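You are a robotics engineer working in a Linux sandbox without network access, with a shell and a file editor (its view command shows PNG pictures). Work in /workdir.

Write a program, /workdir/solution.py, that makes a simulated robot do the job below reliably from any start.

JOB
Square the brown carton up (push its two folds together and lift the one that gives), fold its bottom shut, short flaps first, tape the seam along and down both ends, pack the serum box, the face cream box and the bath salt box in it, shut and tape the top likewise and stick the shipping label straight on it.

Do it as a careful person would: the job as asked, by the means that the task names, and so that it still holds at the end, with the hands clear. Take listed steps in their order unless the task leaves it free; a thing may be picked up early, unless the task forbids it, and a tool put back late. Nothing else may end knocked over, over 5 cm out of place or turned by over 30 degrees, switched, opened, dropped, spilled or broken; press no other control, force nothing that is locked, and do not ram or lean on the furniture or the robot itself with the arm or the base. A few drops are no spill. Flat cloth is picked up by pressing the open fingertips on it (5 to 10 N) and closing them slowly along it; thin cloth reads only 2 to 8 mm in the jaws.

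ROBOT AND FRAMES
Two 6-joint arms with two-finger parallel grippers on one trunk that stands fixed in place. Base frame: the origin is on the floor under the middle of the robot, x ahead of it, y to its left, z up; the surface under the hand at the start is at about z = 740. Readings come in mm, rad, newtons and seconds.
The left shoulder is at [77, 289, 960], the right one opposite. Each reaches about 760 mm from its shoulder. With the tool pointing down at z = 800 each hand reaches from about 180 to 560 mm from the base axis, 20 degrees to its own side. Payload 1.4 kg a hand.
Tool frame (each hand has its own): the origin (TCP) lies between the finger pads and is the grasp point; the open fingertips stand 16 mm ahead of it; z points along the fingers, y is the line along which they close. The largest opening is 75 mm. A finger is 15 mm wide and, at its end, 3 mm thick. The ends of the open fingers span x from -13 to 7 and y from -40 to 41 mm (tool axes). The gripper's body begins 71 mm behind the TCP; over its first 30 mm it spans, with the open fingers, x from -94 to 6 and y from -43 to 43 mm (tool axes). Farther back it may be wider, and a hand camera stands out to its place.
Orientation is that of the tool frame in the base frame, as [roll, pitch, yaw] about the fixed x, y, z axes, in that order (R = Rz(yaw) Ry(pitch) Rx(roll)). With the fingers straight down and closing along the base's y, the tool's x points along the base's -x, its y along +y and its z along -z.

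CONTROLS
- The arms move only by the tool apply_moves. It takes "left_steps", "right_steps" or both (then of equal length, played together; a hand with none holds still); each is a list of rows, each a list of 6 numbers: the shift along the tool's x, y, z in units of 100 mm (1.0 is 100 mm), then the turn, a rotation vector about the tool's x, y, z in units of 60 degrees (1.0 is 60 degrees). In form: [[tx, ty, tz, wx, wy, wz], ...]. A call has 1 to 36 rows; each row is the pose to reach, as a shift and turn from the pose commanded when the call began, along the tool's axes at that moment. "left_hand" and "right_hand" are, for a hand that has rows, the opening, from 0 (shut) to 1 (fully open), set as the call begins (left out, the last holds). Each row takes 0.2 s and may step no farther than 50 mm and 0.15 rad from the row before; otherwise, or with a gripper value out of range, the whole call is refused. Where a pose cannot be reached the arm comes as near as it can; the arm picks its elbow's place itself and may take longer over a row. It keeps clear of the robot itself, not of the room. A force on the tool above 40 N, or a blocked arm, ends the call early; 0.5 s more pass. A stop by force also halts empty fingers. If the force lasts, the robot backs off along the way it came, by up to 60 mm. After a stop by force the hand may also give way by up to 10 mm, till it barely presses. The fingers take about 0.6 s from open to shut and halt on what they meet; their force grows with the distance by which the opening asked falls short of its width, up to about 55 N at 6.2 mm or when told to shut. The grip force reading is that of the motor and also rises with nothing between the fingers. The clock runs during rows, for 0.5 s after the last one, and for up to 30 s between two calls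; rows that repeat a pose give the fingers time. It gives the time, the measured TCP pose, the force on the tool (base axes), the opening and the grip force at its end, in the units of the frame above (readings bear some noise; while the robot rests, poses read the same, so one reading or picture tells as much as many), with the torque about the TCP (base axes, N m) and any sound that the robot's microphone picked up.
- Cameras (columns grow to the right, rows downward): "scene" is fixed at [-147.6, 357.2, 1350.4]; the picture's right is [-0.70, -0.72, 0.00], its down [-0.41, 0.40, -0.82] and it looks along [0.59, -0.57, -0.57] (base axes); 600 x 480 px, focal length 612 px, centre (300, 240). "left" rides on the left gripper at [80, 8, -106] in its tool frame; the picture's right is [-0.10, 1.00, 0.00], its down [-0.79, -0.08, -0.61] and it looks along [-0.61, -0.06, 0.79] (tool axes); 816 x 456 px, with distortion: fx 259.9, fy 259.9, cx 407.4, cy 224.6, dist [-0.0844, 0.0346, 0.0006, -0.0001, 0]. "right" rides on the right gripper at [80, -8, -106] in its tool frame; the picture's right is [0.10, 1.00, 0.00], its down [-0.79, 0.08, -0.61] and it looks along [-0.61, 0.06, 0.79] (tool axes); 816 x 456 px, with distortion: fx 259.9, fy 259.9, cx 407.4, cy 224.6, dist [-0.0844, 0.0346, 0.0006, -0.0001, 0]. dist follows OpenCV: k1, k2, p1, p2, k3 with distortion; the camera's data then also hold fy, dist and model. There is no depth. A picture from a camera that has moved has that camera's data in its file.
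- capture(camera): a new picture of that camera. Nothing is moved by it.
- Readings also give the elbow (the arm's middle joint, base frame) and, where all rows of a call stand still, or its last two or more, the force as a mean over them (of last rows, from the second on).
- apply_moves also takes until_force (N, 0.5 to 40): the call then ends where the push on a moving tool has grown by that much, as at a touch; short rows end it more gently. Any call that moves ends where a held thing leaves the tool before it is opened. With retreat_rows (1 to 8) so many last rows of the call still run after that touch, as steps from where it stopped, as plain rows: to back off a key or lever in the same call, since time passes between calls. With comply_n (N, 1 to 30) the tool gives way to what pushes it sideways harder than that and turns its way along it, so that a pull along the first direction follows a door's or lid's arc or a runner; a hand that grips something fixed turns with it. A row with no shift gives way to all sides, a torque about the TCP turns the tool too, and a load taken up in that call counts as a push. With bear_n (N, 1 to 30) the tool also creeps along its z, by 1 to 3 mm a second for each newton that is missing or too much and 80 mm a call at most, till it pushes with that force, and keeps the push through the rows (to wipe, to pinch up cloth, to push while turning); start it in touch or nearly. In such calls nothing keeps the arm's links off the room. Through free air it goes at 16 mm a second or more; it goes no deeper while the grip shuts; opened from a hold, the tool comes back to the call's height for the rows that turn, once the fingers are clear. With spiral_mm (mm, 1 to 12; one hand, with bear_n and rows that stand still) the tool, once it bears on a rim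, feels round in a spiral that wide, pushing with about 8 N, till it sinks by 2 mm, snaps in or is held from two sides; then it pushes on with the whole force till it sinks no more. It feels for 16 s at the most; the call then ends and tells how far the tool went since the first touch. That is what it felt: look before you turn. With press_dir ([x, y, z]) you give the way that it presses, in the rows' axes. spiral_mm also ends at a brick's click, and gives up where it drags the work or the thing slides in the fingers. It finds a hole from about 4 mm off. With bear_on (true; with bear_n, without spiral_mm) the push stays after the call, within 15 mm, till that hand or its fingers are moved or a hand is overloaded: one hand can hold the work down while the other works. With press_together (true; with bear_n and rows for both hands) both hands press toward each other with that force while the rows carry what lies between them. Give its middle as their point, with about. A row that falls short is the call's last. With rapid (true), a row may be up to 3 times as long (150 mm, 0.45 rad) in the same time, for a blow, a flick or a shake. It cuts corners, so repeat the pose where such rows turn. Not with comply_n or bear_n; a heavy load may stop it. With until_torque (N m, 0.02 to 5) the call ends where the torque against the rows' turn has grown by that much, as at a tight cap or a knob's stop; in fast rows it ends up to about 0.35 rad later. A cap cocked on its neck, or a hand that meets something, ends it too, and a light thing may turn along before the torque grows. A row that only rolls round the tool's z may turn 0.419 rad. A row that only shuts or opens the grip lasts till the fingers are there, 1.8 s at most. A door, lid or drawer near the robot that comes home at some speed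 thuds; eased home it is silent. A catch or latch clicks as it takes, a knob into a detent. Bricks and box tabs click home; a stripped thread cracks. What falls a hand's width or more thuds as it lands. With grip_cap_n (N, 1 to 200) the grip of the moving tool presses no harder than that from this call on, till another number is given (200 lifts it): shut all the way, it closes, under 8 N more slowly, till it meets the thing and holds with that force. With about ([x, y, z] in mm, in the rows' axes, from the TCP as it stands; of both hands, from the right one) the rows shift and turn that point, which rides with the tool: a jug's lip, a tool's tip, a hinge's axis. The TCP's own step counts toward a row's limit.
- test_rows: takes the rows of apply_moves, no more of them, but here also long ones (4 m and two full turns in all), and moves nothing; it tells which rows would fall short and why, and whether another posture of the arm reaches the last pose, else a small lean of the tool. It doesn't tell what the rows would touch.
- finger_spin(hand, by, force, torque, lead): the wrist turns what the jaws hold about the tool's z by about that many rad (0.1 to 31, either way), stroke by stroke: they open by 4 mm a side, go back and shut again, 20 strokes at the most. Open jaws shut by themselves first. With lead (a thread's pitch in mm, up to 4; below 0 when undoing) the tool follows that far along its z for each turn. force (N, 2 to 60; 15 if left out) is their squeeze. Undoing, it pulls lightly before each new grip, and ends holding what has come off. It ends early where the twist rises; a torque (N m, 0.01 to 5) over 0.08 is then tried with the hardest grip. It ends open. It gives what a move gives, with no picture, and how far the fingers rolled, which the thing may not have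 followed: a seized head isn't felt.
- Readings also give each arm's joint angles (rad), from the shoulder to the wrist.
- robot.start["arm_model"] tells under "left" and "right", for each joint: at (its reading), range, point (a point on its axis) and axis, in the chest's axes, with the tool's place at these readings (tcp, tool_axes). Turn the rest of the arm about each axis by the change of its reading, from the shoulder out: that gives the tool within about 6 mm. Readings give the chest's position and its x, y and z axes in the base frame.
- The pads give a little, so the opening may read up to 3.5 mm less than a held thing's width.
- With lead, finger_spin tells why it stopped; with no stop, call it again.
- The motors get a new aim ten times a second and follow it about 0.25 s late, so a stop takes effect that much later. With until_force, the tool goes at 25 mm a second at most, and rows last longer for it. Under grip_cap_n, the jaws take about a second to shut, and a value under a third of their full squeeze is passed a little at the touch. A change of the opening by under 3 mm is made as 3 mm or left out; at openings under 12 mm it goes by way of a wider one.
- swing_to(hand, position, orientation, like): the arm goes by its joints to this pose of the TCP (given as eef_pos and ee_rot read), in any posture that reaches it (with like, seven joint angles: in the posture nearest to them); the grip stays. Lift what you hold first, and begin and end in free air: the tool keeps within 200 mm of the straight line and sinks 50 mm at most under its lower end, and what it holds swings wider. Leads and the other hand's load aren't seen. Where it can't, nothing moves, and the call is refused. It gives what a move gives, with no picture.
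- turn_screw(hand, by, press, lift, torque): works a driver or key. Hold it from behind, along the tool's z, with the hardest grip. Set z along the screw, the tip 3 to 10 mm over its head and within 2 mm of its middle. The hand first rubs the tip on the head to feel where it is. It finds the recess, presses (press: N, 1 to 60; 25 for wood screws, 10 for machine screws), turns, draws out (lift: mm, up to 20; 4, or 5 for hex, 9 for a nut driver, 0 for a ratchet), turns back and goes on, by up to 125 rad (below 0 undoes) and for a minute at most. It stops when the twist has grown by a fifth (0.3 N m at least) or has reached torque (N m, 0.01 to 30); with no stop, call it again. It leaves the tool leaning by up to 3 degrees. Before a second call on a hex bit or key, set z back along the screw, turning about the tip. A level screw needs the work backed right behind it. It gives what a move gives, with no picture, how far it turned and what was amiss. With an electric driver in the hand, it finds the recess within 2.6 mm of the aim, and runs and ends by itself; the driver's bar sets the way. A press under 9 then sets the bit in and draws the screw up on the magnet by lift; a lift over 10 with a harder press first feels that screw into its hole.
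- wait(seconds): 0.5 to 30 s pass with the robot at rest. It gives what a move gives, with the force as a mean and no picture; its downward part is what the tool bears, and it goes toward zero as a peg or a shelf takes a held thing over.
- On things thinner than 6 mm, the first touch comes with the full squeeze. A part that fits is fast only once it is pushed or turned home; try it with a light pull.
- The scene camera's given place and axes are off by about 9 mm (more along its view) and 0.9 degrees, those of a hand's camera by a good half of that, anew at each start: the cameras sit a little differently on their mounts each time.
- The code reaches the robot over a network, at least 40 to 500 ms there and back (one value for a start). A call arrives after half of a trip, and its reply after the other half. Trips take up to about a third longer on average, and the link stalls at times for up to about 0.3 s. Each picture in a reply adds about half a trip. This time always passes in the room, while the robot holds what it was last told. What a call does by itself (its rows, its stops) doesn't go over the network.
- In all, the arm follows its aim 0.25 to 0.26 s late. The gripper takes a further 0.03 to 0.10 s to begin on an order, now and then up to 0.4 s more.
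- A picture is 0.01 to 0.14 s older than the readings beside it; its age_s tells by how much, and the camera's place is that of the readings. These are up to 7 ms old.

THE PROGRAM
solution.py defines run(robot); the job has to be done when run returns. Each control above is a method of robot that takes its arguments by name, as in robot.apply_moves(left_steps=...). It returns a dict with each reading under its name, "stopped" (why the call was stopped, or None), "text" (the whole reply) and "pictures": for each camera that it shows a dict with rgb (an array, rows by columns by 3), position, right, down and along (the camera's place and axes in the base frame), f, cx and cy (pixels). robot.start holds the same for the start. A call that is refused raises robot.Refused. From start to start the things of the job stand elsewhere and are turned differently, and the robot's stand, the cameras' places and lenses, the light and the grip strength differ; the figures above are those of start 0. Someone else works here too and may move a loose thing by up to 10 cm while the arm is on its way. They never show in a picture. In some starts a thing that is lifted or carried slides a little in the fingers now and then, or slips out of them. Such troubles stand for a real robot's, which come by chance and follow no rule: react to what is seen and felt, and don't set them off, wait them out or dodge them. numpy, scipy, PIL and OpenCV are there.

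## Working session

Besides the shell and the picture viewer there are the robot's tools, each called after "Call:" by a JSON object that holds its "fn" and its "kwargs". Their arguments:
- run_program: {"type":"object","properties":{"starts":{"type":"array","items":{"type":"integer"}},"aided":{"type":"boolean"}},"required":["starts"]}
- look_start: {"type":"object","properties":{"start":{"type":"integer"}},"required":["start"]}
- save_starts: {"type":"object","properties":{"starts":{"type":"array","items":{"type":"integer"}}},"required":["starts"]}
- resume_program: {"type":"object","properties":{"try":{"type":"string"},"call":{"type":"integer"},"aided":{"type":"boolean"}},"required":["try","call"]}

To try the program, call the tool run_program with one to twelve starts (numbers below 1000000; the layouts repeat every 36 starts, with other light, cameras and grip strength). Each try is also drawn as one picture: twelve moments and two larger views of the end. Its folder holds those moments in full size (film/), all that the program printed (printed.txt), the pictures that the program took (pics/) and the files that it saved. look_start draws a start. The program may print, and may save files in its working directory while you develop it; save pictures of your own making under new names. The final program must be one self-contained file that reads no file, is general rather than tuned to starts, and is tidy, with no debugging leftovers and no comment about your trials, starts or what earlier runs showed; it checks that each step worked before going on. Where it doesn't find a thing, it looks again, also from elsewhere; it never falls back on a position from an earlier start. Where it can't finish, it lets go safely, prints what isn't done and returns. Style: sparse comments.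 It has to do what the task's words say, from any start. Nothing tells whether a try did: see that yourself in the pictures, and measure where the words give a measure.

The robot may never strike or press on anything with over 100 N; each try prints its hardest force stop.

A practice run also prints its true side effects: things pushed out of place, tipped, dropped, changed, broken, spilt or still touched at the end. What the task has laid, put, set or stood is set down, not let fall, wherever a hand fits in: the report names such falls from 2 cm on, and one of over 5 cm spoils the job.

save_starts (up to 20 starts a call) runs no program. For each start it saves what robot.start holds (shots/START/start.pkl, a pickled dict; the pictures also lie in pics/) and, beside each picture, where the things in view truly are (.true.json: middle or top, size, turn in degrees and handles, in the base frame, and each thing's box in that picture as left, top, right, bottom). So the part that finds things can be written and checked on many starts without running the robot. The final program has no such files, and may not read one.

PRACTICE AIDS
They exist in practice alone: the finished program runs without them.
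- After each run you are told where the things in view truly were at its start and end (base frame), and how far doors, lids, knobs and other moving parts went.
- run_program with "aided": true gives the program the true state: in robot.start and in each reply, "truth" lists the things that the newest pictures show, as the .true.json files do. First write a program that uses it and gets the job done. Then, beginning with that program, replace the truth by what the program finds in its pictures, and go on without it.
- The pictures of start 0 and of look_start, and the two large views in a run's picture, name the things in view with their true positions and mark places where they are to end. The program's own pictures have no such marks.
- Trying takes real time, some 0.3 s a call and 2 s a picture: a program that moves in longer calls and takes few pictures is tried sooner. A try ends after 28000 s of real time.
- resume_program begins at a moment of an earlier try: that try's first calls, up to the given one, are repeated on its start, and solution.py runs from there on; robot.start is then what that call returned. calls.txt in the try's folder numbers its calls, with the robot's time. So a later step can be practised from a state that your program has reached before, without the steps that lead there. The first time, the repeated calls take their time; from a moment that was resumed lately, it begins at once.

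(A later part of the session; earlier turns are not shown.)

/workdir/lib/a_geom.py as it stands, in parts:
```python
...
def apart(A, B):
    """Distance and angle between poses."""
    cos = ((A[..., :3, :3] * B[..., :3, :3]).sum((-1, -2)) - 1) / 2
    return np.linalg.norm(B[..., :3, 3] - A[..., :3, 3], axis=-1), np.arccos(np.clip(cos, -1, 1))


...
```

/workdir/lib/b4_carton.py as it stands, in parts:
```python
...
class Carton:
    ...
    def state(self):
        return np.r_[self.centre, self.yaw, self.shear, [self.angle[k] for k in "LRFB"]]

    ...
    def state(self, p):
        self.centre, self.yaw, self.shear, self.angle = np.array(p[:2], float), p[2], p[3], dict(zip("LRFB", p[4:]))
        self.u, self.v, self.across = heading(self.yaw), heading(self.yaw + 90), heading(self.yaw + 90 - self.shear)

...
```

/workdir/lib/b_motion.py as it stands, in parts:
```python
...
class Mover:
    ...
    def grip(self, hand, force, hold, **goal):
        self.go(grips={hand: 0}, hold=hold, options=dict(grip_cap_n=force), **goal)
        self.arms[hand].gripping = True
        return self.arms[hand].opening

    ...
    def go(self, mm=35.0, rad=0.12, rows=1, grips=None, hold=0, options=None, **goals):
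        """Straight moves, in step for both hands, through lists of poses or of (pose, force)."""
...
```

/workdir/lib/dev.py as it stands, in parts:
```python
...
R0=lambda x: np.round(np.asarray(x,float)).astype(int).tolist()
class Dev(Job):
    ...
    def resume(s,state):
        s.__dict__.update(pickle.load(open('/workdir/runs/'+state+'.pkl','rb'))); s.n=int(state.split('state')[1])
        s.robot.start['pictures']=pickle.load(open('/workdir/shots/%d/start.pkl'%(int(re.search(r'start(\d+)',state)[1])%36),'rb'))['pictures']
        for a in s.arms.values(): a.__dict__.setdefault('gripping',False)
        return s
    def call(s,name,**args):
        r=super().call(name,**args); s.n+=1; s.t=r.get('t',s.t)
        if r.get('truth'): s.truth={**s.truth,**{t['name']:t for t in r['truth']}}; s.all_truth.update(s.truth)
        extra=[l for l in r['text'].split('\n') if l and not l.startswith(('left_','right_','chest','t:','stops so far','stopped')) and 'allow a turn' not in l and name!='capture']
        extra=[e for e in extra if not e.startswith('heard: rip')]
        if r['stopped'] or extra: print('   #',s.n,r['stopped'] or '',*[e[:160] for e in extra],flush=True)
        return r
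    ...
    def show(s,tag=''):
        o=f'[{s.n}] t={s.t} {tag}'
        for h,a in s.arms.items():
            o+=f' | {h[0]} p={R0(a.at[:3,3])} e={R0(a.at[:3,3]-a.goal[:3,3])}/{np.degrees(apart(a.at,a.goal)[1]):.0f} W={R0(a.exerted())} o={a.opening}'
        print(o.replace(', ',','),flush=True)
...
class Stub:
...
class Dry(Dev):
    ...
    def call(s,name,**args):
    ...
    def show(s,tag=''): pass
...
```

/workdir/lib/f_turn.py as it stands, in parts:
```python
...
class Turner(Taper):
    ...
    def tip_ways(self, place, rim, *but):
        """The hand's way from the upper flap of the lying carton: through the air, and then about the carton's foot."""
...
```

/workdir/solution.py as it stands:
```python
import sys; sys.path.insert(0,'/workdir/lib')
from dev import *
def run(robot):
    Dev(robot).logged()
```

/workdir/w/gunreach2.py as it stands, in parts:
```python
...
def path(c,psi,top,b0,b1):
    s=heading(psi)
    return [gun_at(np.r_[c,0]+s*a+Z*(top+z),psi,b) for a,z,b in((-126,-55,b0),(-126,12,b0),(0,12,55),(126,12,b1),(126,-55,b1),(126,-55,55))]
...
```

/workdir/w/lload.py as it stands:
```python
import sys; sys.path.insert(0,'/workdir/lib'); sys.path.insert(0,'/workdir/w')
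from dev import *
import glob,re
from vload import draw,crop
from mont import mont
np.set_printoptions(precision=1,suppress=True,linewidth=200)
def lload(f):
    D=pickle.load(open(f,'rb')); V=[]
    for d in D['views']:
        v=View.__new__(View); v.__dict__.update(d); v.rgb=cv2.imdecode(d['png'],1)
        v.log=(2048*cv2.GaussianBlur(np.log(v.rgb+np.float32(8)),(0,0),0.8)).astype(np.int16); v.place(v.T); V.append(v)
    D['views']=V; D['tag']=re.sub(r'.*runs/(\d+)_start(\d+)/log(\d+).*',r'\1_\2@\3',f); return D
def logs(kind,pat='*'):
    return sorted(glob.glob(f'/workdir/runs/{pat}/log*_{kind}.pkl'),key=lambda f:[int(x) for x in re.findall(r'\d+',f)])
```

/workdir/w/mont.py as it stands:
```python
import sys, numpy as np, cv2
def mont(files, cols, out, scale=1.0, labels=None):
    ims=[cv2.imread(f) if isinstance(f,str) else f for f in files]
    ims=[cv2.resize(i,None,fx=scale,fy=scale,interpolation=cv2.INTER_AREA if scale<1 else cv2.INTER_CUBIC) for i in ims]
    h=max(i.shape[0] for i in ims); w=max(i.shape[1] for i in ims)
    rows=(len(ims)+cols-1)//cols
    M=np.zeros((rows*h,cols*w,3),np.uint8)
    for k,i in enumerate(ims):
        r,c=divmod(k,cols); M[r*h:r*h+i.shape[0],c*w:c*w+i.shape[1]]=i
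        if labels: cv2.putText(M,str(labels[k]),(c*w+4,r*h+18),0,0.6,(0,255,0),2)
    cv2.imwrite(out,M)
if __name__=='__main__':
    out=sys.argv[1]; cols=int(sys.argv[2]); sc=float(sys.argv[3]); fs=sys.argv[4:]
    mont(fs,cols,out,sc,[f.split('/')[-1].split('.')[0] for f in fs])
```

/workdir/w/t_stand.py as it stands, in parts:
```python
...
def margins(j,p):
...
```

```bash
cd /workdir; for k in 35 65 40; do echo "######## $k"; grep -v "^ *way" runs/095_start$k/log.txt | cut -c1-210 | sed 's/, /,/g' | tail -42; done
```

```text
######## 35
[0] t=0 real=0 cpu=1    ===== finding the things
    side 18 -944.0
    gauge [-6,-2] -0.3 edge 288.0
    flat carton [436,-227,-82] [-0.2,-1.7,0.1] [0.66,662.0,0.4]
    gun [485,-625,-1] None [0.56,293.0,1.29]
    label [594,58,0] [0.6,0.7,0.1] [0.7,287.0,1.39]
    serum box [342,76,-56] [-1.0,0.7,-0.4] [0.6,217.0,1.12]
    bath salt box [490,-36,84] [0.4,-0.6,-0.4] [0.74,289.0,1.3]
    face cream box [465,134,0] [0.3,0.9,-0.0] [0.77,214.0,1.26]
[28] t=33.4 real=181 cpu=32    ===== squaring the carton up
    parking [363.0,-705.2,10.0] 1.3
[30] spot gun 50 [497,-628,1] err [10,0,1] [0.71,40.0,0.81]
[32] t=70.7 gun gripped | l p=[301,379,980] e=[1,-1,0]/0 W=[0,0,0] o=74.9 | r p=[422,-648,765] e=[4,-2,3]/1 W=[0,0,-1] o=21.7
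[39] spot gun 50 [355,-710,10] err [10,-3,1] [0.78,40.0,0.82]
    stand 917.0 [452.0,-210.0,-45.0] 1.0 2.7
    stand 843.0 [476.0,-232.0,-45.0] 1.0 2.6
    flat [436.0,-226.8,-82.2] [436.0,-226.8,-82.2] 1.1
    lying [480.0,-240.0,-65.0] 1.2
    restow bath salt box right [378.0,210.0,30.0]
[41] spot bath salt box 50 [491,-46,79] err [-11,-67,-6] [0.42,24.0,0.14]
[43] t=116.9 grip | l p=[300,380,980] e=[0,0,0]/0 W=[0,0,0] o=74.9 | r p=[492,-44,770] e=[0,1,1]/0 W=[0,0,0] o=0.0
    RETRY the bath salt box is not in the hand
[49] spot bath salt box 130 [503,29,84] err [-2,-1,0] [0.7,36.0,1.14]
    RETRY the hand cannot get there
[55] spot bath salt box 130 [503,29,86] err [-1,0,2] [0.72,36.0,1.23]
    RETRY the hand cannot get there
[61] spot bath salt box 130 [502,30,86] err [-2,0,2] [0.7,36.0,1.21]
    RETRY the hand cannot get there
[67] spot bath salt box 130 [502,30,85] err [-2,0,2] [0.68,36.0,1.2]
squaring the carton up failed: it did not work in several tries
[67] t=146.6 real=524 cpu=60    ===== letting go
[70] t=151.4 real=536 cpu=60    ===== setting the box down
[70] t=151.4 real=536 cpu=60    ===== laying the tape gun down
[70] t=151.4 real=536 cpu=60    ===== putting the tape gun back
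[72] spot gun 50 [355,-709,10] err [9,-1,0] [0.69,41.0,0.79]
[74] t=159.1 gun gripped | l p=[300,381,980] e=[0,1,0]/0 W=[0,0,0] o=14.0 | r p=[278,-740,762] e=[0,0,0]/0 W=[0,0,0] o=21.7
[81] spot gun 50 [483,-624,-1] err [8,-4,0] [0.75,41.0,0.78]
[81] t=168.9 real=597 cpu=61    ===== clearing the hands
not done: squaring the carton up,folding its bottom shut,taping its bottom,turning it upright,packing the boxes,folding its top shut,taping its top,sticking the label on
######## 65
    bath salt box [385,16,-70] [0.5,0.2,0.2] [0.72,274.0,1.25]
    face cream box [332,141,4] [-0.5,1.2,-0.4] [0.77,180.0,1.24]
[28] t=34.7 real=203 cpu=30    ===== squaring the carton up
    parking [330.0,-677.1,20.0] 2.0
[30] spot gun 50 [369,-598,3] err [8,-1,1] [0.63,38.0,0.85]
[32] t=71.4 gun gripped | l p=[300,380,980] e=[0,0,0]/0 W=[0,0,0] o=75.0 | r p=[317,-617,762] e=[2,1,0]/0 W=[0,0,0] o=21.9
[39] spot gun 50 [321,-679,20] err [4,-2,0] [0.66,33.0,0.77]
    stand 917.0 [452.0,-232.0,-45.0] 0.6 0.6
    stand 843.0 [462.0,-254.0,-48.0] 0.8 0.8
    flat [411.4,-238.4,-103.2] [414.0,-282.0,-87.0] 0.6
    lying [440.0,-270.0,-65.0] 1.2
    pair 189 l:reac2.3,trun8.6,room2.1,slop3.1 r:reac2.8,trun12.5,room2.3,slop3.1
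[42] spot flat carton 50 [411,-242,-103] err [0,-5,0] [0.51,112.0,0.2]
[44] t=102.4 dragged | l p=[378,-184,764] e=[-3,17,-4]/4 W=[1,-3,-8] o=0.0 | r p=[411,-494,764] e=[-16,13,-3]/4 W=[1,-1,-6] o=0.0
[45] t=103.9 further | l p=[380,-195,764] e=[-3,20,-4]/5 W=[1,-4,-9] o=0.0 | r p=[421,-504,765] e=[-19,13,-2]/5 W=[2,-2,-6] o=0.0
[46] t=105.3 further | l p=[381,-200,764] e=[-2,21,-4]/5 W=[2,-5,-9] o=0.0 | r p=[426,-507,765] e=[-20,12,-2]/5 W=[2,-1,-6] o=0.0
[50] spot flat carton 130 [414,-277,-89] err [1,0,1] [0.52,142.0,0.37]
[53] spot flat carton 50 [412,-276,-87] err [-2,1,3] [0.44,99.0,0.12]
[56] t=125.5 touch | l p=[412,-142,755] e=[-2,14,0]/4 W=[1,-8,-8] o=0.0 | r p=[410,-525,754] e=[-5,15,-5]/3 W=[0,3,1] o=0.0
[58] t=130.3 shove 30 25 | l p=[412,-141,756] e=[0,1,1]/0 W=[0,-7,-5] o=0.0 | r p=[411,-487,849] e=[-3,6,-2]/1 W=[0,6,-1] o=0.0
[60] t=137.2 astride | l p=[414,-137,756] e=[3,5,1]/1 W=[0,-3,-5] o=0.0 | r p=[406,-489,816] e=[0,0,1]/0 W=[0,0,0] o=75.0
[61] t=140.4 99 | l p=[415,-136,756] e=[3,6,0]/2 W=[0,-3,-5] o=0.0 | r p=[398,-339,898] e=[-7,-12,1]/3 W=[1,4,-10] o=75.2
[64] t=146.5 136 | l p=[409,-11,903] e=[-2,1,-2]/1 W=[0,0,1] o=0.0 | r p=[396,-266,853] e=[-8,-3,-1]/2 W=[1,1,-8] o=75.0
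[69] t=163.1 track Lying [411,-266,-91,-2,2,-2,3,-3] err [0,0,0,0,2,-2,2,-3] 0.46 173 4
[71] confirm [-4,0,0] 0.49 48 true [0,0,0]
[73] t=175.1 gripped | l p=[297,379,980] e=[-3,-1,0]/0 W=[0,0,0] o=0.0 | r p=[325,-265,942] e=[14,0,16]/4 W=[-5,-1,1] o=8.1
   # 74 stopped in row 35 (right hand): the force on the tool passed its limit at 40 N (the readings are from after the stop); the commanded pose is now the measured one
    RETRY stopped in row 35 (right hand): the force on the tool passed its limit at 40 N (the readings are from after the stop); the commanded pose is now the measured one
[82] t=194.7 track Lying [311,-230,-75,-2,2,-4,6,-4] err [17,38,24,-1,2,-4,5,-2] 0.11 110 5
[85] t=199.6 track Lying [280,-131,-90,55,-1,0,0,2] err [-8,101,8,56,-1,0,-1,4] 0.14 213 5
    TRUE lying False
[88] t=213.0 track Lying [573,-66,-165,18,0,4,0,1] err None 0.11 268 5
squaring the carton up failed: the carton is not to be seen
[88] t=213.0 real=846 cpu=66    ===== letting go
[91] t=225.4 real=890 cpu=66    ===== setting the box down
[91] t=225.4 real=890 cpu=66    ===== laying the tape gun down
[91] t=225.4 real=890 cpu=66    ===== putting the tape gun back
[93] spot gun 50 [324,-677,20] err [7,0,0] [0.73,40.0,0.77]
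[95] t=235.0 gun gripped | l p=[301,380,979] e=[1,0,-1]/0 W=[0,0,1] o=14.0 | r p=[279,-712,763] e=[1,0,1]/0 W=[0,0,0] o=21.9
[102] spot gun 50 [356,-595,0] err [4,-3,0] [0.69,37.0,0.69]
[102] t=243.8 real=944 cpu=66    ===== clearing the hands
not done: squaring the carton up,folding its bottom shut,taping its bottom,turning it upright,packing the boxes,folding its top shut,taping its top,sticking the label on
######## 40
    stand 843.0 [452.0,-276.0,-52.0] 0.4 0.4
    flat [391.3,-322.5,-90.8] [414.0,-340.0,-79.0] 1.0
    lying [460.0,-300.0,-90.0] 1.2
    restow bath salt box right [372.0,-40.0,270.0]
[41] spot bath salt box 50 [372,-74,-46] err [-1,0,0] [0.95,18.0,0.64]
[43] t=96.3 grip | l p=[298,380,978] e=[-2,0,-2]/0 W=[0,0,1] o=75.0 | r p=[370,-75,766] e=[-2,-1,-3]/1 W=[-1,0,2] o=49.5
[47] t=101.5 down | l p=[298,380,978] e=[-2,0,-2]/0 W=[0,0,1] o=75.0 | r p=[369,-42,765] e=[-3,-2,-4]/1 W=[0,0,-1] o=49.5
    pair 155 l:reac1.9,trun8.3,room1.4,slop2.3 r:reac2.6,trun16.2,room4.4,slop3.1
[52] spot flat carton 50 [390,-325,-93] err [-2,-3,-2] [0.49,91.0,0.23]
[54] t=114.4 dragged | l p=[364,-253,762] e=[-8,9,-4]/3 W=[2,-3,-8] o=0.0 | r p=[426,-501,766] e=[-20,5,-1]/5 W=[2,-1,-7] o=0.0
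[55] t=115.9 further | l p=[370,-258,761] e=[-8,12,-5]/4 W=[3,-4,-9] o=0.0 | r p=[438,-505,766] e=[-26,5,-1]/6 W=[3,-1,-7] o=0.0
[56] t=117.3 further | l p=[372,-262,760] e=[-8,12,-5]/4 W=[3,-4,-9] o=0.0 | r p=[445,-508,766] e=[-28,4,-1]/6 W=[3,0,-7] o=0.0
[60] spot flat carton 130 [416,-342,-82] err [1,1,1] [0.64,141.0,0.35]
[63] spot flat carton 50 [450,-339,-82] err [36,4,1] [0.41,78.0,0.09]
[66] spot flat carton 130 [416,-344,-84] err [2,0,-1] [0.51,142.0,0.36]
[70] t=151.5 touch | l p=[394,-214,756] e=[-2,10,0]/2 W=[2,-7,-8] o=0.0 | r p=[443,-592,759] e=[-1,10,-1]/2 W=[0,3,-1] o=0.0
[72] t=156.6 shove 30 25 | l p=[394,-214,756] e=[-1,0,1]/1 W=[0,-6,-5] o=0.0 | r p=[435,-557,848] e=[-4,4,-3]/1 W=[-1,7,-1] o=0.0
[74] t=163.1 astride | l p=[394,-213,756] e=[0,1,1]/0 W=[0,-2,-4] o=0.0 | r p=[439,-556,814] e=[0,-1,-2]/1 W=[-1,0,1] o=75.0
[75] t=166.2 99 | l p=[394,-213,756] e=[0,1,1]/0 W=[0,-2,-4] o=0.0 | r p=[414,-401,899] e=[-3,-6,1]/1 W=[0,3,-9] o=75.0
[78] t=172.2 136 | l p=[376,-85,902] e=[-2,0,-3]/0 W=[0,1,1] o=0.0 | r p=[399,-332,854] e=[-10,0,0]/3 W=[2,1,-9] o=75.0
[83] t=188.5 track Lying [414,-331,-82,-2,1,-3,-1,-2] err [0,-2,0,0,1,-3,-1,-2] 0.51 173 1
[85] confirm [1,0,0] 0.61 53 true [0,2,0]
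[87] t=201.3 gripped | l p=[298,378,980] e=[-2,-2,0]/0 W=[0,0,0] o=0.0 | r p=[324,-329,943] e=[11,-2,16]/5 W=[0,0,-4] o=4.0
[88] t=208.8 stands | l p=[298,378,980] e=[-2,-2,0]/0 W=[0,0,0] o=0.0 | r p=[472,-212,1020] e=[-15,-18,47]/3 W=[6,7,-20] o=3.1
    TRUE lying True
[93] t=216.3 track Carton [562,-164,-70,-1,-17,0,-2,-18] err [178,143,-13,30,-10,0,-3,-34] 0.2 117 6
    TRUE lying True
[96] t=224.1 track Carton [310,-157,-92,0,-10,4,19,12] err [-82,132,8,23,-7,4,18,0] 0.2 92 6
    TRUE rim 1063.9999999999998
    TRUE lying False
[99] t=233.9 track Carton [333,-56,-92,0,0,50,5,-2] err None 0.12 232 6
squaring the carton up failed: the carton is not to be seen
[99] t=233.9 real=918 cpu=69    ===== letting go
   # 101  heard: thud
[102] t=247.5 real=969 cpu=69    ===== setting the box down
[102] t=247.5 real=969 cpu=69    ===== laying the tape gun down
[102] t=247.5 real=969 cpu=69    ===== putting the tape gun back
[104] spot gun 50 [325,-719,10] err [12,-2,1] [0.81,46.0,0.8]
[106] t=256.2 gun gripped | l p=[297,382,981] e=[-3,2,1]/0 W=[0,0,-1] o=14.1 | r p=[250,-750,762] e=[1,0,0]/0 W=[0,0,0] o=21.8
[113] spot gun 50 [359,-640,-31] err [12,-6,0] [0.67,40.0,0.74]
[113] t=265.5 real=1024 cpu=70    ===== clearing the hands
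not done: squaring the carton up,folding its bottom shut,taping its bottom,turning it upright,packing the boxes,folding its top shut,taping its top,sticking the label on
```

View /workdir/runs/095_start65/film.png

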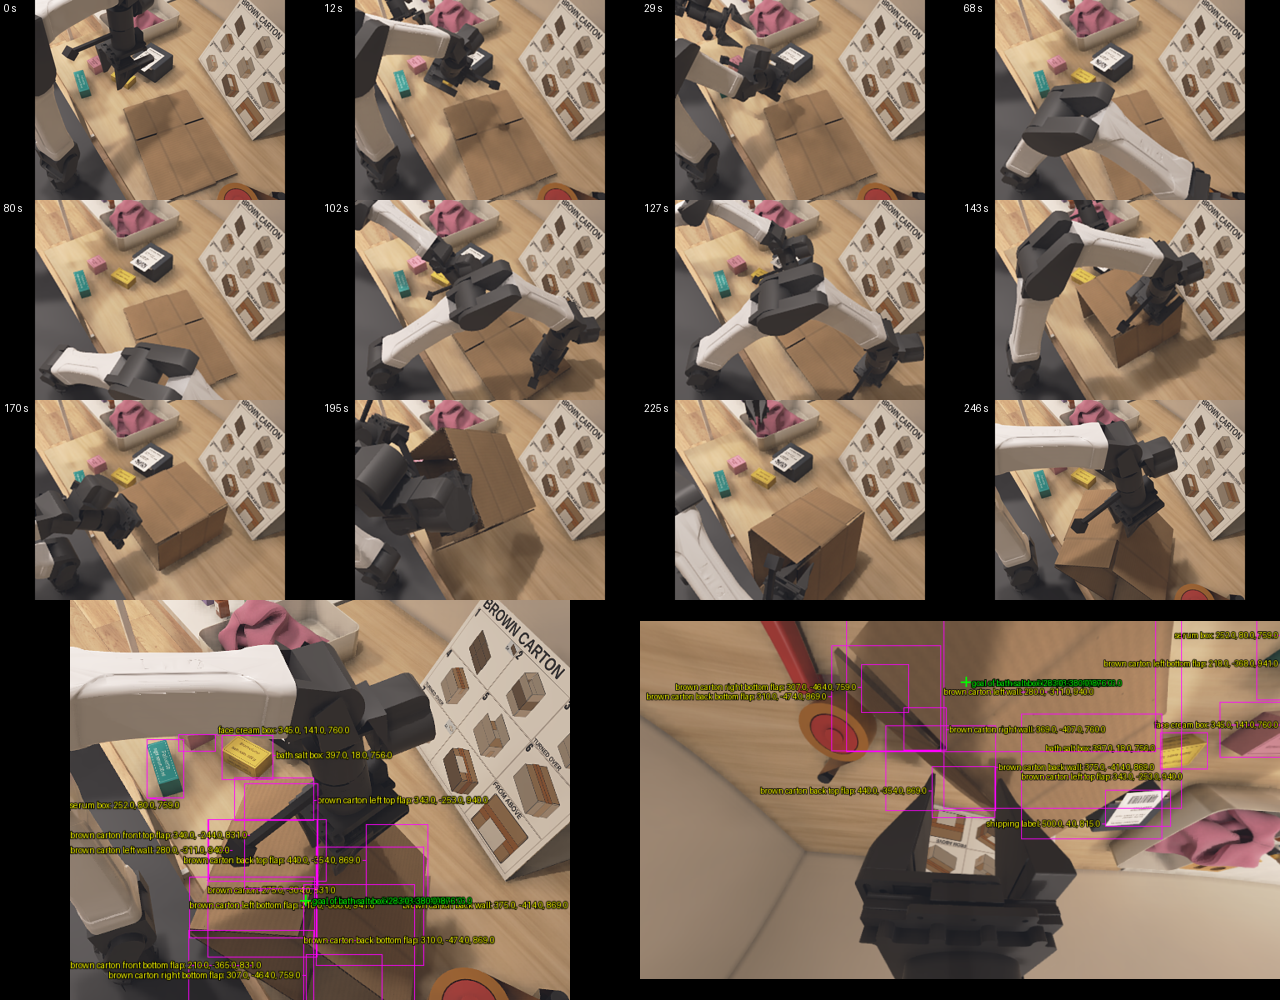

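```bash
cd /workdir; grep -hE "gripped \||stands \|" runs/09[345]_*/log.txt | grep -v gun | sed 's/| l p[^|]*//; s/, /,/g' | awk '{printf "%s ", $0; if (NR%2==0) print ""}' | cut -c1-190 | head -80; grep -B1 -A3 "confirm" runs/095_start65/log.txt | head -12;  grep -B1 -A3 "confirm" runs/095_start40/log.txt | head
```

```text
[96] t=234.1 gripped | r p=[331,-333,944] e=[11,1,18]/5 W=[0,-1,-4] o=4.2 [97] t=241.3 stands | r p=[524,-175,980] e=[10,4,7]/3 W=[-2,0,-4] o=3.0 
[196] t=480.1 gripped | r p=[362,-281,937] e=[9,0,18]/5 W=[0,0,-5] o=3.0 [197] t=485.9 stands | r p=[522,-188,903] e=[-1,-3,3]/1 W=[0,1,-4] o=2.7 
[82] t=218.6 gripped | r p=[360,-341,943] e=[10,1,17]/4 W=[1,0,-4] o=7.9 [83] t=226.1 stands | r p=[512,-161,980] e=[10,5,7]/3 W=[-2,0,-4] o=2.9 
[183] t=477.0 gripped | r p=[395,-288,935] e=[8,1,16]/4 W=[1,0,-4] o=2.9 [184] t=482.9 stands | r p=[524,-188,901] e=[0,-3,1]/2 W=[-1,1,-3] o=2.9 
[81] t=207.4 gripped | r p=[375,-97,922] e=[3,0,10]/2 W=[0,0,-2] o=3.3 [82] t=214.1 stands | r p=[492,-148,976] e=[3,4,2]/1 W=[0,-1,-3] o=3.0 
[181] t=440.3 gripped | r p=[396,-277,936] e=[8,1,17]/4 W=[1,1,-4] o=3.0 [182] t=446.0 stands | r p=[523,-189,903] e=[0,-4,4]/1 W=[0,1,-4] o=3.0 
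[87] t=209.4 gripped | r p=[322,-326,941] e=[10,-1,15]/4 W=[0,0,-4] o=7.0 [88] t=217.2 stands | r p=[534,-228,1015] e=[47,-34,42]/16 W=[-2,7,-14] o=3.0 
[242] t=577.1 gripped | r p=[397,-311,957] e=[19,-3,31]/7 W=[3,1,-6] o=3.7 [243] t=583.7 stands | r p=[500,-232,908] e=[1,-3,9]/1 W=[0,1,-6] o=2.9 
[83] t=219.5 gripped | r p=[357,-317,949] e=[16,-2,23]/6 W=[0,0,-4] o=3.9 [84] t=227.0 stands | r p=[522,-200,980] e=[8,0,6]/3 W=[-2,0,-4] o=2.9 
[188] t=480.2 gripped | r p=[395,-321,938] e=[10,-2,19]/4 W=[0,0,-4] o=3.1 [189] t=486.5 stands | r p=[510,-198,906] e=[0,-4,6]/1 W=[0,2,-5] o=2.9 
[92] t=217.1 gripped | r p=[337,-223,942] e=[10,3,15]/5 W=[-1,0,-3] o=5.9 [93] t=224.6 stands | r p=[495,-147,978] e=[6,5,5]/2 W=[-1,-1,-4] o=3.0 
[192] t=445.5 gripped | r p=[400,-281,950] e=[15,2,24]/6 W=[1,0,-5] o=5.9 [193] t=451.8 stands | r p=[534,-187,909] e=[-3,-2,10]/1 W=[1,2,-6] o=3.0 
[83] t=216.5 gripped | r p=[384,-226,950] e=[14,4,24]/6 W=[2,0,-5] o=4.4 [84] t=224.3 stands | r p=[510,-184,980] e=[8,4,6]/3 W=[-1,0,-4] o=3.0 
[183] t=460.2 gripped | r p=[431,-251,962] e=[22,5,36]/8 W=[0,0,-5] o=3.0 [184] t=466.4 stands | r p=[535,-164,909] e=[-2,-2,9]/1 W=[1,1,-6] o=3.0 
[84] t=234.9 gripped | r p=[395,-145,950] e=[15,7,24]/6 W=[0,0,-3] o=3.8 [85] t=243.1 stands | r p=[511,-180,981] e=[10,8,8]/3 W=[-1,-1,-4] o=2.9 
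[186] t=513.6 gripped | r p=[410,-280,952] e=[17,3,25]/6 W=[0,-1,-4] o=6.5 [187] t=520.0 stands | r p=[538,-188,906] e=[1,-3,7]/2 W=[0,1,-5] o=2.9 
[109] t=241.0 gripped | r p=[439,-256,948] e=[15,1,22]/6 W=[0,0,-3] o=3.1 [110] t=248.8 stands | r p=[509,-160,979] e=[7,5,5]/2 W=[-1,0,-4] o=2.8 
[208] t=464.6 gripped | r p=[399,-278,937] e=[10,-1,18]/4 W=[1,0,-4] o=2.8 [209] t=470.4 stands | r p=[523,-188,901] e=[-1,-3,1]/1 W=[0,1,-3] o=2.8 
[83] t=197.4 gripped | r p=[381,-121,922] e=[4,1,10]/2 W=[-2,0,-2] o=3.1 [84] t=203.9 stands | r p=[502,-150,976] e=[2,2,2]/1 W=[-1,0,-3] o=2.7 
[186] t=440.0 gripped | r p=[359,-217,956] e=[18,4,29]/7 W=[1,1,-6] o=4.3 [187] t=446.2 stands | r p=[524,-154,904] e=[-1,-4,5]/1 W=[0,2,-5] o=2.7 
[98] t=249.5 gripped | r p=[401,-126,936] e=[9,4,18]/4 W=[-1,-1,-2] o=3.1 [99] t=256.6 stands | r p=[507,-144,979] e=[7,8,5]/3 W=[-1,-2,-4] o=2.9 
[203] t=509.6 gripped | r p=[410,-255,956] e=[18,5,30]/7 W=[1,0,-6] o=4.1 [204] t=516.1 stands | r p=[535,-187,906] e=[-2,-3,6]/1 W=[1,1,-5] o=2.9 
[75] t=191.8 gripped | r p=[354,-160,921] e=[1,-3,9]/3 W=[0,0,-3] o=3.2 [76] t=199.2 stands | r p=[501,-151,975] e=[2,1,1]/2 W=[-1,0,-3] o=2.9 
[193] t=481.5 gripped | r p=[421,-294,961] e=[23,1,35]/8 W=[0,0,-5] o=2.9 [194] t=488.0 stands | r p=[536,-185,907] e=[-2,0,7]/1 W=[1,1,-5] o=2.9 
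[81] t=202.9 gripped | r p=[423,-200,937] e=[9,4,18]/4 W=[3,0,-3] o=3.2 [82] t=210.1 stands | r p=[507,-159,975] e=[-2,3,2]/1 W=[0,-1,-3] o=2.9 
[184] t=442.5 gripped | r p=[380,-282,936] e=[8,3,17]/4 W=[0,-1,-3] o=2.9 [185] t=448.3 stands | r p=[523,-187,900] e=[-1,-2,1]/1 W=[0,1,-3] o=2.9 
[103] t=235.6 gripped | r p=[428,-260,949] e=[15,2,23]/6 W=[-1,0,-3] o=3.1 [104] t=243.4 stands | r p=[511,-159,980] e=[9,6,6]/3 W=[-1,0,-4] o=2.9 
[206] t=452.2 gripped | r p=[440,-239,958] e=[21,6,32]/8 W=[-2,-1,-3] o=2.9 [207] t=458.4 stands | r p=[537,-166,904] e=[-1,-3,4]/1 W=[0,1,-4] o=2.8 
[75] t=176.6 gripped | r p=[407,-95,939] e=[9,4,20]/4 W=[1,0,-3] o=2.9 [76] t=183.8 stands | r p=[510,-157,981] e=[8,8,8]/3 W=[-1,-1,-4] o=2.9 
[175] t=408.6 gripped | r p=[421,-278,953] e=[18,4,27]/7 W=[-2,-1,-4] o=4.8 [176] t=414.8 stands | r p=[536,-187,906] e=[-1,-2,6]/1 W=[1,1,-5] o=2.9 
[83] t=206.1 gripped | r p=[332,-207,946] e=[16,5,20]/5 W=[-3,-2,0] o=3.8 [84] t=213.8 stands | r p=[508,-155,981] e=[9,8,7]/3 W=[-1,-1,-4] o=2.8 
[195] t=496.5 gripped | r p=[374,-286,937] e=[9,2,18]/4 W=[-1,-1,-4] o=3.1 [196] t=502.1 stands | r p=[514,-214,904] e=[2,-5,4]/1 W=[1,2,-4] o=2.8 
[93] t=214.7 gripped | r p=[356,-256,950] e=[15,4,24]/6 W=[2,0,-5] o=3.2 [94] t=222.0 stands | r p=[503,-159,979] e=[4,4,5]/2 W=[0,0,-4] o=2.9 
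[191] t=435.7 gripped | r p=[396,-286,936] e=[9,2,18]/4 W=[0,-1,-3] o=3.2 [192] t=441.3 stands | r p=[524,-188,904] e=[1,-3,4]/1 W=[0,1,-4] o=2.9 
[73] t=173.8 gripped | r p=[427,-205,937] e=[10,3,19]/4 W=[-1,0,-2] o=3.1 [74] t=180.6 stands | r p=[518,-197,977] e=[5,4,4]/2 W=[0,0,-4] o=2.8 
[179] t=416.2 gripped | r p=[392,-267,937] e=[9,1,18]/4 W=[0,0,-4] o=3.1 [180] t=421.9 stands | r p=[525,-177,903] e=[0,-5,3]/2 W=[0,1,-4] o=2.8 
[78] t=177.7 gripped | r p=[297,-132,929] e=[7,-2,10]/3 W=[-6,1,-2] o=3.1 [79] t=185.0 stands | r p=[494,-172,976] e=[5,2,2]/2 W=[-1,0,-3] o=2.9 
[177] t=406.4 gripped | r p=[389,-272,934] e=[8,0,15]/3 W=[1,1,-4] o=2.9 [178] t=411.9 stands | r p=[514,-200,900] e=[0,-4,0]/1 W=[0,1,-3] o=2.9 
[83] t=174.3 gripped | r p=[335,-285,944] e=[11,2,18]/5 W=[-1,0,-4] o=3.5 [84] t=181.5 stands | r p=[496,-171,977] e=[6,3,4]/2 W=[-1,0,-4] o=2.9 
[184] t=400.1 gripped | r p=[408,-303,940] e=[12,0,21]/5 W=[-1,0,-3] o=2.9 [185] t=405.7 stands | r p=[525,-212,901] e=[-1,-3,1]/2 W=[0,1,-3] o=2.9 
[103] t=216.8 gripped | r p=[383,-255,948] e=[14,3,21]/6 W=[1,-1,-4] o=6.5 [104] t=224.3 stands | r p=[505,-158,982] e=[6,5,8]/3 W=[-1,0,-5] o=3.0 
[204] t=454.7 gripped | r p=[387,-279,914] e=[3,0,7]/1 W=[0,-1,-2] o=3.0 [205] t=460.4 stands | r p=[521,-188,899] e=[-2,-3,0]/1 W=[0,1,-3] o=2.7 
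[73] t=168.7 gripped | r p=[331,-168,931] e=[5,0,12]/4 W=[0,0,-4] o=3.1 [74] t=175.6 stands | r p=[492,-150,976] e=[3,2,2]/1 W=[0,0,-3] o=2.8 
[172] t=408.1 gripped | r p=[389,-271,923] e=[1,4,11]/3 W=[0,-1,-3] o=2.8 [173] t=413.6 stands | r p=[522,-212,901] e=[-3,-2,1]/1 W=[0,1,-4] o=2.8 
[73] t=156.4 gripped | r p=[332,-270,944] e=[14,2,18]/5 W=[-3,-1,-1] o=6.8 [74] t=163.9 stands | r p=[504,-180,979] e=[4,5,5]/2 W=[0,-1,-4] o=3.0 
[102] t=255.9 gripped | r p=[349,-234,950] e=[16,4,24]/6 W=[0,-1,-4] o=5.0 [103] t=263.5 stands | r p=[506,-154,983] e=[7,8,9]/3 W=[0,-1,-5] o=3.0 
[201] t=494.2 gripped | r p=[396,-283,940] e=[10,1,22]/5 W=[1,0,-5] o=2.8 [202] t=500.0 stands | r p=[523,-186,904] e=[0,-2,5]/1 W=[0,1,-4] o=3.0 
[81] t=202.9 gripped | r p=[407,-198,913] e=[3,1,7]/1 W=[-1,0,-1] o=2.9 [82] t=209.6 stands | r p=[490,-148,973] e=[1,4,-1]/1 W=[0,0,-3] o=2.9 
[181] t=440.1 gripped | r p=[372,-293,936] e=[7,2,18]/4 W=[0,0,-5] o=2.9 [182] t=445.8 stands | r p=[522,-190,905] e=[-2,-5,6]/1 W=[1,2,-5] o=2.9 
[77] t=222.4 gripped | r p=[379,-251,950] e=[15,3,24]/6 W=[1,0,-4] o=2.9 [78] t=230.2 stands | r p=[511,-182,979] e=[9,6,5]/3 W=[-1,-1,-4] o=2.9 
[181] t=494.3 gripped | r p=[403,-286,939] e=[10,0,20]/4 W=[0,0,-4] o=2.9 [182] t=500.2 stands | r p=[524,-188,902] e=[1,-3,3]/2 W=[0,1,-4] o=2.8 
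[88] t=227.0 gripped | r p=[373,-298,952] e=[17,0,26]/6 W=[1,0,-4] o=2.9 [89] t=234.3 stands | r p=[522,-162,979] e=[10,4,6]/3 W=[-2,0,-4] o=2.9 
[188] t=467.3 gripped | r p=[380,-295,956] e=[18,2,30]/7 W=[2,0,-6] o=3.6 [189] t=473.7 stands | r p=[536,-187,905] e=[-1,-2,5]/1 W=[1,1,-5] o=2.9 
[87] t=201.3 gripped | r p=[324,-329,943] e=[11,-2,16]/5 W=[0,0,-4] o=4.0 [88] t=208.8 stands | r p=[472,-212,1020] e=[-15,-18,47]/3 W=[6,7,-20] o=3.1 
[72] t=171.5 gripped | r p=[357,-151,920] e=[2,-4,8]/3 W=[-1,1,-2] o=3.1 [73] t=178.5 stands | r p=[502,-174,974] e=[2,0,0]/2 W=[-1,0,-3] o=3.1 
[233] t=526.4 gripped | r p=[412,-279,953] e=[17,3,27]/6 W=[0,0,-5] o=5.9 [234] t=532.4 stands | r p=[534,-187,909] e=[-3,-2,10]/1 W=[1,1,-6] o=2.7 
[73] t=191.6 gripped | r p=[316,-116,932] e=[6,0,13]/4 W=[-1,1,-3] o=2.9 [74] t=198.9 stands | r p=[490,-173,974] e=[1,1,1]/0 W=[0,0,-3] o=2.9 
[184] t=469.0 gripped | r p=[355,-323,946] e=[12,1,20]/5 W=[0,-1,-5] o=7.0 [185] t=475.5 stands | r p=[551,-200,906] e=[1,-2,7]/1 W=[0,1,-5] o=2.9 
[97] t=253.8 gripped | r p=[440,-275,950] e=[16,0,24]/6 W=[0,-1,-3] o=3.5 [98] t=261.7 stands | r p=[507,-163,980] e=[6,2,6]/2 W=[-1,0,-4] o=2.7 
[200] t=504.5 gripped | r p=[401,-283,935] e=[9,1,16]/4 W=[-2,-1,-2] o=2.7 [201] t=510.2 stands | r p=[522,-188,900] e=[-1,-3,0]/1 W=[-1,1,-3] o=2.7 
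[94] t=210.8 gripped | r p=[328,-331,944] e=[11,2,18]/4 W=[1,-1,-4] o=4.4 [95] t=217.9 stands | r p=[521,-196,981] e=[8,4,7]/3 W=[-1,0,-4] o=3.1 
[194] t=444.9 gripped | r p=[362,-252,951] e=[16,3,25]/6 W=[0,0,-5] o=5.4 [195] t=451.2 stands | r p=[509,-177,910] e=[-2,-5,10]/1 W=[1,2,-6] o=3.1 
[73] t=175.1 gripped | r p=[325,-265,942] e=[14,0,16]/4 W=[-5,-1,1] o=8.1 [83] t=190.2 gripped | r p=[352,-317,948] e=[14,-1,22]/5 W=[2,0,-5] o=6.2 
[84] t=197.4 stands | r p=[527,-195,982] e=[13,6,9]/4 W=[-2,-1,-4] o=2.8 [187] t=425.3 gripped | r p=[401,-334,937] e=[10,-1,19]/5 W=[-1,0,-4] o=3.1 
[188] t=431.5 stands | r p=[523,-211,903] e=[0,-4,3]/1 W=[0,2,-4] o=2.8 
    way right r:reac0.4,trun0.4,room5.1
[71] confirm [-4, 0, 0] 0.49 48 true [0, 0, 0]
[73] t=175.1 gripped | l p=[297,379,980] e=[-3,-1,0]/0 W=[0,0,0] o=0.0 | r p=[325,-265,942] e=[14,0,16]/4 W=[-5,-1,1] o=8.1
   # 74 stopped in row 35 (right hand): the force on the tool passed its limit at 40 N (the readings are from after the stop); the commanded pose is now the measured one
    RETRY stopped in row 35 (right hand): the force on the tool passed its limit at 40 N (the readings are from after the stop); the commanded pose is now the measured one
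    way right r:reac0.9,trun1.2,room5.1
[85] confirm [1, 0, 0] 0.61 53 true [0, 2, 0]
[87] t=201.3 gripped | l p=[298,378,980] e=[-2,-2,0]/0 W=[0,0,0] o=0.0 | r p=[324,-329,943] e=[11,-2,16]/5 W=[0,0,-4] o=4.0
[88] t=208.8 stands | l p=[298,378,980] e=[-2,-2,0]/0 W=[0,0,0] o=0.0 | r p=[472,-212,1020] e=[-15,-18,47]/3 W=[6,7,-20] o=3.1
    way left l:reac2.9,trun12.9,othe2.3,room4.2
```

```bash
cd /workdir; ls runs/095_start65/state*.pkl | tr '\n' ' '; ls runs/095_start40/state*.pkl | tr '\n' ' '; sed -n 68,82p runs/095_start65/calls.txt | cut -c1-200; cat > w/t_tip.py <<'EOF'
from lload import *
import sys
for st in sys.argv[1:]:
    j=Dev(Stub()).resume(st); c=j.carton
    w=j.tip_ways(c.state[:3],c.rim); print(st,R0(c.state[:3]),j.stand,TIPPING[w.index[0]],{k:round(m[0],2) for k,m in w.margins.items()})
EOF
cd w; python t_tip.py 095_start65/state69 095_start40/state83 $(for d in ../runs/09[345]_*; do n=$(grep -m1 "track Lying" $d/log.txt | sed 's/\[\([0-9]*\)\].*/\1/'); [ -n "$n" ] && echo "$(basename $d)/state$n"; done)
```

```text
runs/095_start65/state0.pkl runs/095_start65/state102.pkl runs/095_start65/state28.pkl runs/095_start65/state30.pkl runs/095_start65/state39.pkl runs/095_start65/state42.pkl runs/095_start65/state50.pkl runs/095_start65/state53.pkl runs/095_start65/state69.pkl runs/095_start65/state71.pkl runs/095_start65/state82.pkl runs/095_start65/state85.pkl runs/095_start65/state88.pkl runs/095_start65/state91.pkl runs/095_start65/state93.pkl runs/095_start40/state0.pkl runs/095_start40/state102.pkl runs/095_start40/state104.pkl runs/095_start40/state113.pkl runs/095_start40/state28.pkl runs/095_start40/state30.pkl runs/095_start40/state39.pkl runs/095_start40/state41.pkl runs/095_start40/state52.pkl runs/095_start40/state60.pkl runs/095_start40/state63.pkl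 runs/095_start40/state66.pkl runs/095_start40/state83.pkl runs/095_start40/state85.pkl runs/095_start40/state93.pkl runs/095_start40/state96.pkl runs/095_start40/state99.pkl 68 163.3 s capture
69 163.5 s capture
70 170.2 s apply_moves
71 170.4 s capture
72 172.1 s apply_moves
73 175.1 s apply_moves
74 182.9 s apply_moves
75 183.8 s swing_to
76 184.7 s swing_to
77 185.9 s apply_moves
78 187.2 s apply_moves
79 188.9 s apply_moves
80 194.7 s apply_moves
81 194.8 s capture
82 195.1 s capture
095_start65/state69 [414, -263, -89] [ 452. -232.  -45.] [ 46. -12.   1.   0.] {'reach': np.float64(0.6), 'trunk': np.float64(0.62), 'room': np.float64(5.11)}
095_start40/state83 [414, -332, -82] [ 452. -254.  -45.] [ 46.   0.   1. -18.] {'reach': np.float64(0.94), 'trunk': np.float64(1.21), 'room': np.float64(5.14)}
093_start23/state92 [409, -294, -73] [ 452. -210.  -48.] [ 46. -12.   1.  18.] {'reach': np.float64(0.86), 'trunk': np.float64(0.95), 'room': np.float64(5.11)}
093_start3/state78 [441, -310, -70] [ 452. -210.  -48.] [ 46. -12.   1.   0.] {'reach': np.float64(1.32), 'trunk': np.float64(2.74), 'room': np.float64(5.11)}
093_start30/state77 [477, -77, -75] [ 452. -210.  -48.] [ 24. -12.  -1. -18.] {'reach': np.float64(0.74), 'trunk': np.float64(1.82), 'room': np.float64(5.01)}
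093_start4/state83 [411, -330, -82] [ 452. -254.  -45.] [ 46. -12.   1.  18.] {'reach': np.float64(0.97), 'trunk': np.float64(1.0), 'room': np.float64(5.11)}
093_start42/state79 [435, -279, -78] [ 452. -232.  -48.] [ 46. -12.   1.  18.] {'reach': np.float64(1.0), 'trunk': np.float64(1.14), 'room': np.float64(5.11)}
093_start49/state88 [424, -217, -75] [ 452. -210.  -48.] [ 46. -12.  -1. -18.] {'reach': np.float64(0.76), 'trunk': np.float64(1.85), 'room': np.float64(5.12)}
093_start52/state79 [459, -206, -74] [ 452. -232.  -48.] [ 46. -21.   1.   0.] {'reach': np.float64(1.23), 'trunk': np.float64(2.29), 'room': np.float64(5.1)}
093_start58/state80 [471, -117, -69] [ 452. -232.  -48.] [ 46. -12.   1.   0.] {'reach': np.float64(1.13), 'trunk': np.float64(4.46), 'room': np.float64(5.11)}
093_start7/state105 [515, -235, -74] [ 452. -210.  -48.] [ 46. -21.   1.   0.] {'reach': np.float64(1.68), 'trunk': np.float64(5.5), 'room': np.float64(5.1)}
093_start8/state79 [480, -110, -76] [ 462. -210.  -48.] [ 24. -12.  -1. -18.] {'reach': np.float64(0.9), 'trunk': np.float64(1.41), 'room': np.float64(5.01)}
093_start9/state94 [491, -114, -72] [ 462. -210.  -48.] [ 34. -12.   1. -18.] {'reach': np.float64(1.04), 'trunk': np.float64(1.51), 'room': np.float64(5.1)}Traceback (most recent call last):
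  File "/workdir/w/t_tip.py", line 5, in <module>
    w=j.tip_ways(c.state[:3],c.rim); print(st,R0(c.state[:3]),j.stand,TIPPING[w.index[0]],{k:round(m[0],2) for k,m in w.margins.items()})
                 ^^^^^^^
AttributeError: 'NoneType' object has no attribute 'state'
```

```bash
cd /workdir; cat > w/x_tip.py <<'EOF'
import sys; sys.path.insert(0,'/workdir/lib')
from dev import *
STATE='095_start65/state71'
def run(robot):
    j=Dev(robot).resume(STATE); c=j.carton
    w=j.tip_ways(c.state[:3],c.rim); i=np.argmin(apart(w.T[:,0],j.right.goal)[0]+100*apart(w.T[:,0],j.right.goal)[1]); T=list(w.T[i]); print(TIPPING[w.index[i]])
    def snap(tag):
        j.show(tag); j.truth={}; j.call('capture',camera='scene')
        print('   ',{k[13:]:(R0(t['centre']),t.get('now')) for k,t in j.truth.items() if k.startswith('brown carton') and 'inside' not in k})
    j.go(mm=15,right=T[1]); snap('at')
    j.grip("right",30,1,rows=3,right=T[1:3]); snap('gripped')
    for K,f in zip(T[3:],(1.5,1.5,1.5,1.5,0,-3)):
        j.go(mm=16,rad=0.08,right=(K,f*Z)); snap('key')
EOF
cp w/x_tip.py solution.py
```

```text
(no output)
```

Call:
{"fn": "resume_program", "kwargs": {"try": "095_start65", "call": 71, "aided": true}}

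```text
start 65: the program ran to its end; ended at 188 s after 16 calls; force stops 0; side effects: carton back bottom is still touched; picture: runs/096_start65/film.png
truly, at the start (base frame, mm): brown carton middle [424.0, -235.0, 742.0], turned -103.0 degrees; serum box middle [252.0, 80.0, 759.0], turned -102.0 degrees; brown carton inside top [381.0, -225.0, 818.0], turned -103.0 degrees; face cream box middle [345.0, 141.0, 760.0], turned -85.0 degrees; bath salt box middle [397.0, 18.0, 756.0], turned -70.0 degrees; shipping label middle [500.0, 3.0, 815.0], turned -75.0 degrees; brown carton left bottom flap middle [350.0, -181.0, 748.0], turned to 0.0 degrees (shut 90.0, open 0.0); brown carton front bottom flap middle [338.0, -215.0, 742.0], turned to 0.0 degrees (shut 90.0, open 0.0); brown carton left wall middle [432.0, -200.0, 748.0], turned to 2.0 degrees (shut 90.0, open 0.0); brown carton back bottom flap middle [304.0, -361.0, 751.0], turned to 0.0 degrees (shut 90.0, open 0.0); brown carton right bottom flap middle [300.0, -396.0, 744.0], turned to -0.0 degrees (shut 90.0, open 0.0); brown carton back wall middle [390.0, -381.0, 751.0], turned to 178.0 degrees (shut 90.0, open 0.0); brown carton left top flap middle [515.0, -220.0, 748.0], turned to 0.0 degrees (shut 90.0, open 0.0); brown carton front top flap middle [511.0, -255.0, 742.0], turned to 0.0 degrees (shut 90.0, open 0.0); brown carton right wall middle [382.0, -415.0, 744.0], turned to 2.0 degrees (shut 90.0, open 0.0); face oil bottle middle [600.0, 505.0, 777.0], turned -90.0 degrees
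truly, at the end (base frame, mm): brown carton middle [424.0, -274.0, 866.0], turned -45.0 degrees; serum box middle [252.0, 80.0, 759.0], turned -102.0 degrees; brown carton inside top [478.0, -220.0, 911.0], turned -45.0 degrees; face cream box middle [345.0, 141.0, 760.0], turned -85.0 degrees; bath salt box middle [397.0, 18.0, 756.0], turned -70.0 degrees; shipping label middle [500.0, 4.0, 815.0], turned -76.0 degrees; brown carton back bottom flap middle [520.0, -165.0, 954.0], turned to 13.2 degrees (shut 90.0, open 0.0); brown carton back wall middle [526.0, -159.0, 866.0], turned to 86.7 degrees (shut 90.0, open 0.0); brown carton left bottom flap middle [396.0, -137.0, 951.0], turned to -0.0 degrees (shut 90.0, open 0.0); brown carton right bottom flap middle [554.0, -296.0, 951.0], turned to -0.0 degrees (shut 90.0, open 0.0); brown carton front bottom flap middle [424.0, -273.0, 955.0], turned to 1.0 degrees (shut 90.0, open 0.0); brown carton left wall middle [396.0, -137.0, 866.0], turned to 93.3 degrees (shut 90.0, open 0.0); brown carton right wall middle [554.0, -296.0, 866.0], turned to 93.3 degrees (shut 90.0, open 0.0); brown carton back top flap middle [526.0, -159.0, 778.0], turned to 0.2 degrees (shut 90.0, open 0.0); brown carton left top flap middle [397.0, -138.0, 782.0], turned to 1.3 degrees (shut 90.0, open 0.0); brown carton right top flap middle [554.0, -296.0, 782.0], turned to -0.0 degrees (shut 90.0, open 0.0)
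truly, parts that move: brown carton left bottom flap turns from 90 (shut) to 0 (open) degrees: 0 at the start, 0 to 0 on the way, -0 at the end; brown carton front bottom flap turns from 90 (shut) to 0 (open) degrees: 0 at the start, 0 to 1 on the way, 1 at the end; brown carton left wall turns from 90 (shut) to 0 (open) degrees: 2 at the start, 2 to 135 on the way, 93.3 at the end; brown carton back bottom flap turns from 90 (shut) to 0 (open) degrees: 0 at the start, -28.4 to 13.3 on the way, 13.2 at the end; brown carton right bottom flap turns from 90 (shut) to 0 (open) degrees: -0 at the start, -0 to -0 on the way, -0 at the end; brown carton back wall turns from 90 (shut) to 0 (open) degrees: 178 at the start, 45 to 178 on the way, 86.7 at the end; brown carton left top flap turns from 90 (shut) to 0 (open) degrees: 0 at the start, 0 to 5 on the way, 1.3 at the end; brown carton front top flap turns from 90 (shut) to 0 (open) degrees: 0 at the start, 0 to 0.1 on the way, 0.1 at the end
 wall': ([414, -171, 908], 90.4), 'back top flap': ([569, -217, 911], 0.0), 'right top flap': ([574, -341, 855], -0.0), 'left top flap': ([472, -142, 854], 1.3)}
[80] t=183.0 key | l p=[297,380,980] e=[-3,0,0]/0 W=[0,0,0] o=0.0 | r p=[416,-282,1047] e=[0,0,0]/0 W=[0,0,2] o=3.0
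    {'': ([393, -303, 848], None), 'back bottom flap': ([438, -263, 1021], -10.6), 'back wall': ([479, -227, 951], 89.7), 'right bottom flap': ([466, -387, 962], -0.0), 'left bottom flap': ([320, -217, 963], -0.0), 'front bottom flap': ([348, -341, 915], 1.0), 'right wall': ([509, -350, 899], 90.3), 'left wall': ([363, -180, 900], 90.3), 'back top flap': ([524, -189, 885], 0.0), 'right top flap': ([552, -313, 836], -0.0), 'left top flap': ([406, -144, 837], 1.3)}
[82] t=184.9 key | l p=[297,380,980] e=[-3,0,0]/0 W=[0,0,0] o=0.0 | r p=[464,-219,1031] e=[5,5,12]/3 W=[0,0,-2] o=3.0
    {'': ([412, -286, 852], None), 'back bottom flap': ([482, -206, 1000], -7.6), 'back wall': ([505, -183, 918], 86.9), 'left bottom flap': ([355, -180, 962], -0.0), 'right bottom flap': ([511, -339, 962], -0.0), 'front bottom flap': ([386, -312, 933], 1.0), 'left wall': ([381, -154, 885], 93.1), 'right wall': ([537, -314, 885], 93.1), 'back top flap': ([532, -156, 837], 0.0), 'left top flap': ([407, -130, 808], 1.3), 'right top flap': ([563, -289, 808], -0.0)}
[84] t=186.5 key | l p=[297,380,980] e=[-3,0,0]/0 W=[0,0,0] o=0.0 | r p=[488,-196,1013] e=[9,9,20]/5 W=[0,-1,-5] o=3.0
    {'': ([423, -275, 858], None), 'back bottom flap': ([506, -181, 981], 2.7), 'back wall': ([522, -165, 896], 86.5), 'left bottom flap': ([379, -155, 959], -0.0), 'right bottom flap': ([536, -314, 959], -0.0), 'front bottom flap': ([408, -290, 945], 1.0), 'left wall': ([394, -140, 877], 93.5), 'right wall': ([551, -300, 877], 93.5), 'back top flap': ([538, -149, 810], 0.0), 'left top flap': ([410, -126, 795], 1.3), 'right top flap': ([566, -285, 795], -0.0)}
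[86] t=188.0 key | l p=[297,380,980] e=[-3,0,0]/0 W=[0,0,0] o=0.0 | r p=[505,-178,986] e=[6,7,12]/3 W=[-1,-1,-6] o=3.0
    {'': ([424, -274, 866], None), 'back bottom flap': ([520, -165, 954], 13.2), 'back wall': ([526, -159, 866], 86.7), 'left bottom flap': ([396, -137, 951], -0.0), 'right bottom flap': ([554, -296, 951], -0.0), 'front bottom flap': ([424, -273, 955], 1.0), 'left wall': ([396, -137, 866], 93.3), 'right wall': ([554, -296, 866], 93.3), 'back top flap': ([526, -159, 778], 0.2), 'left top flap': ([397, -138, 782], 1.3), 'right top flap': ([554, -296, 782], -0.0)}
```

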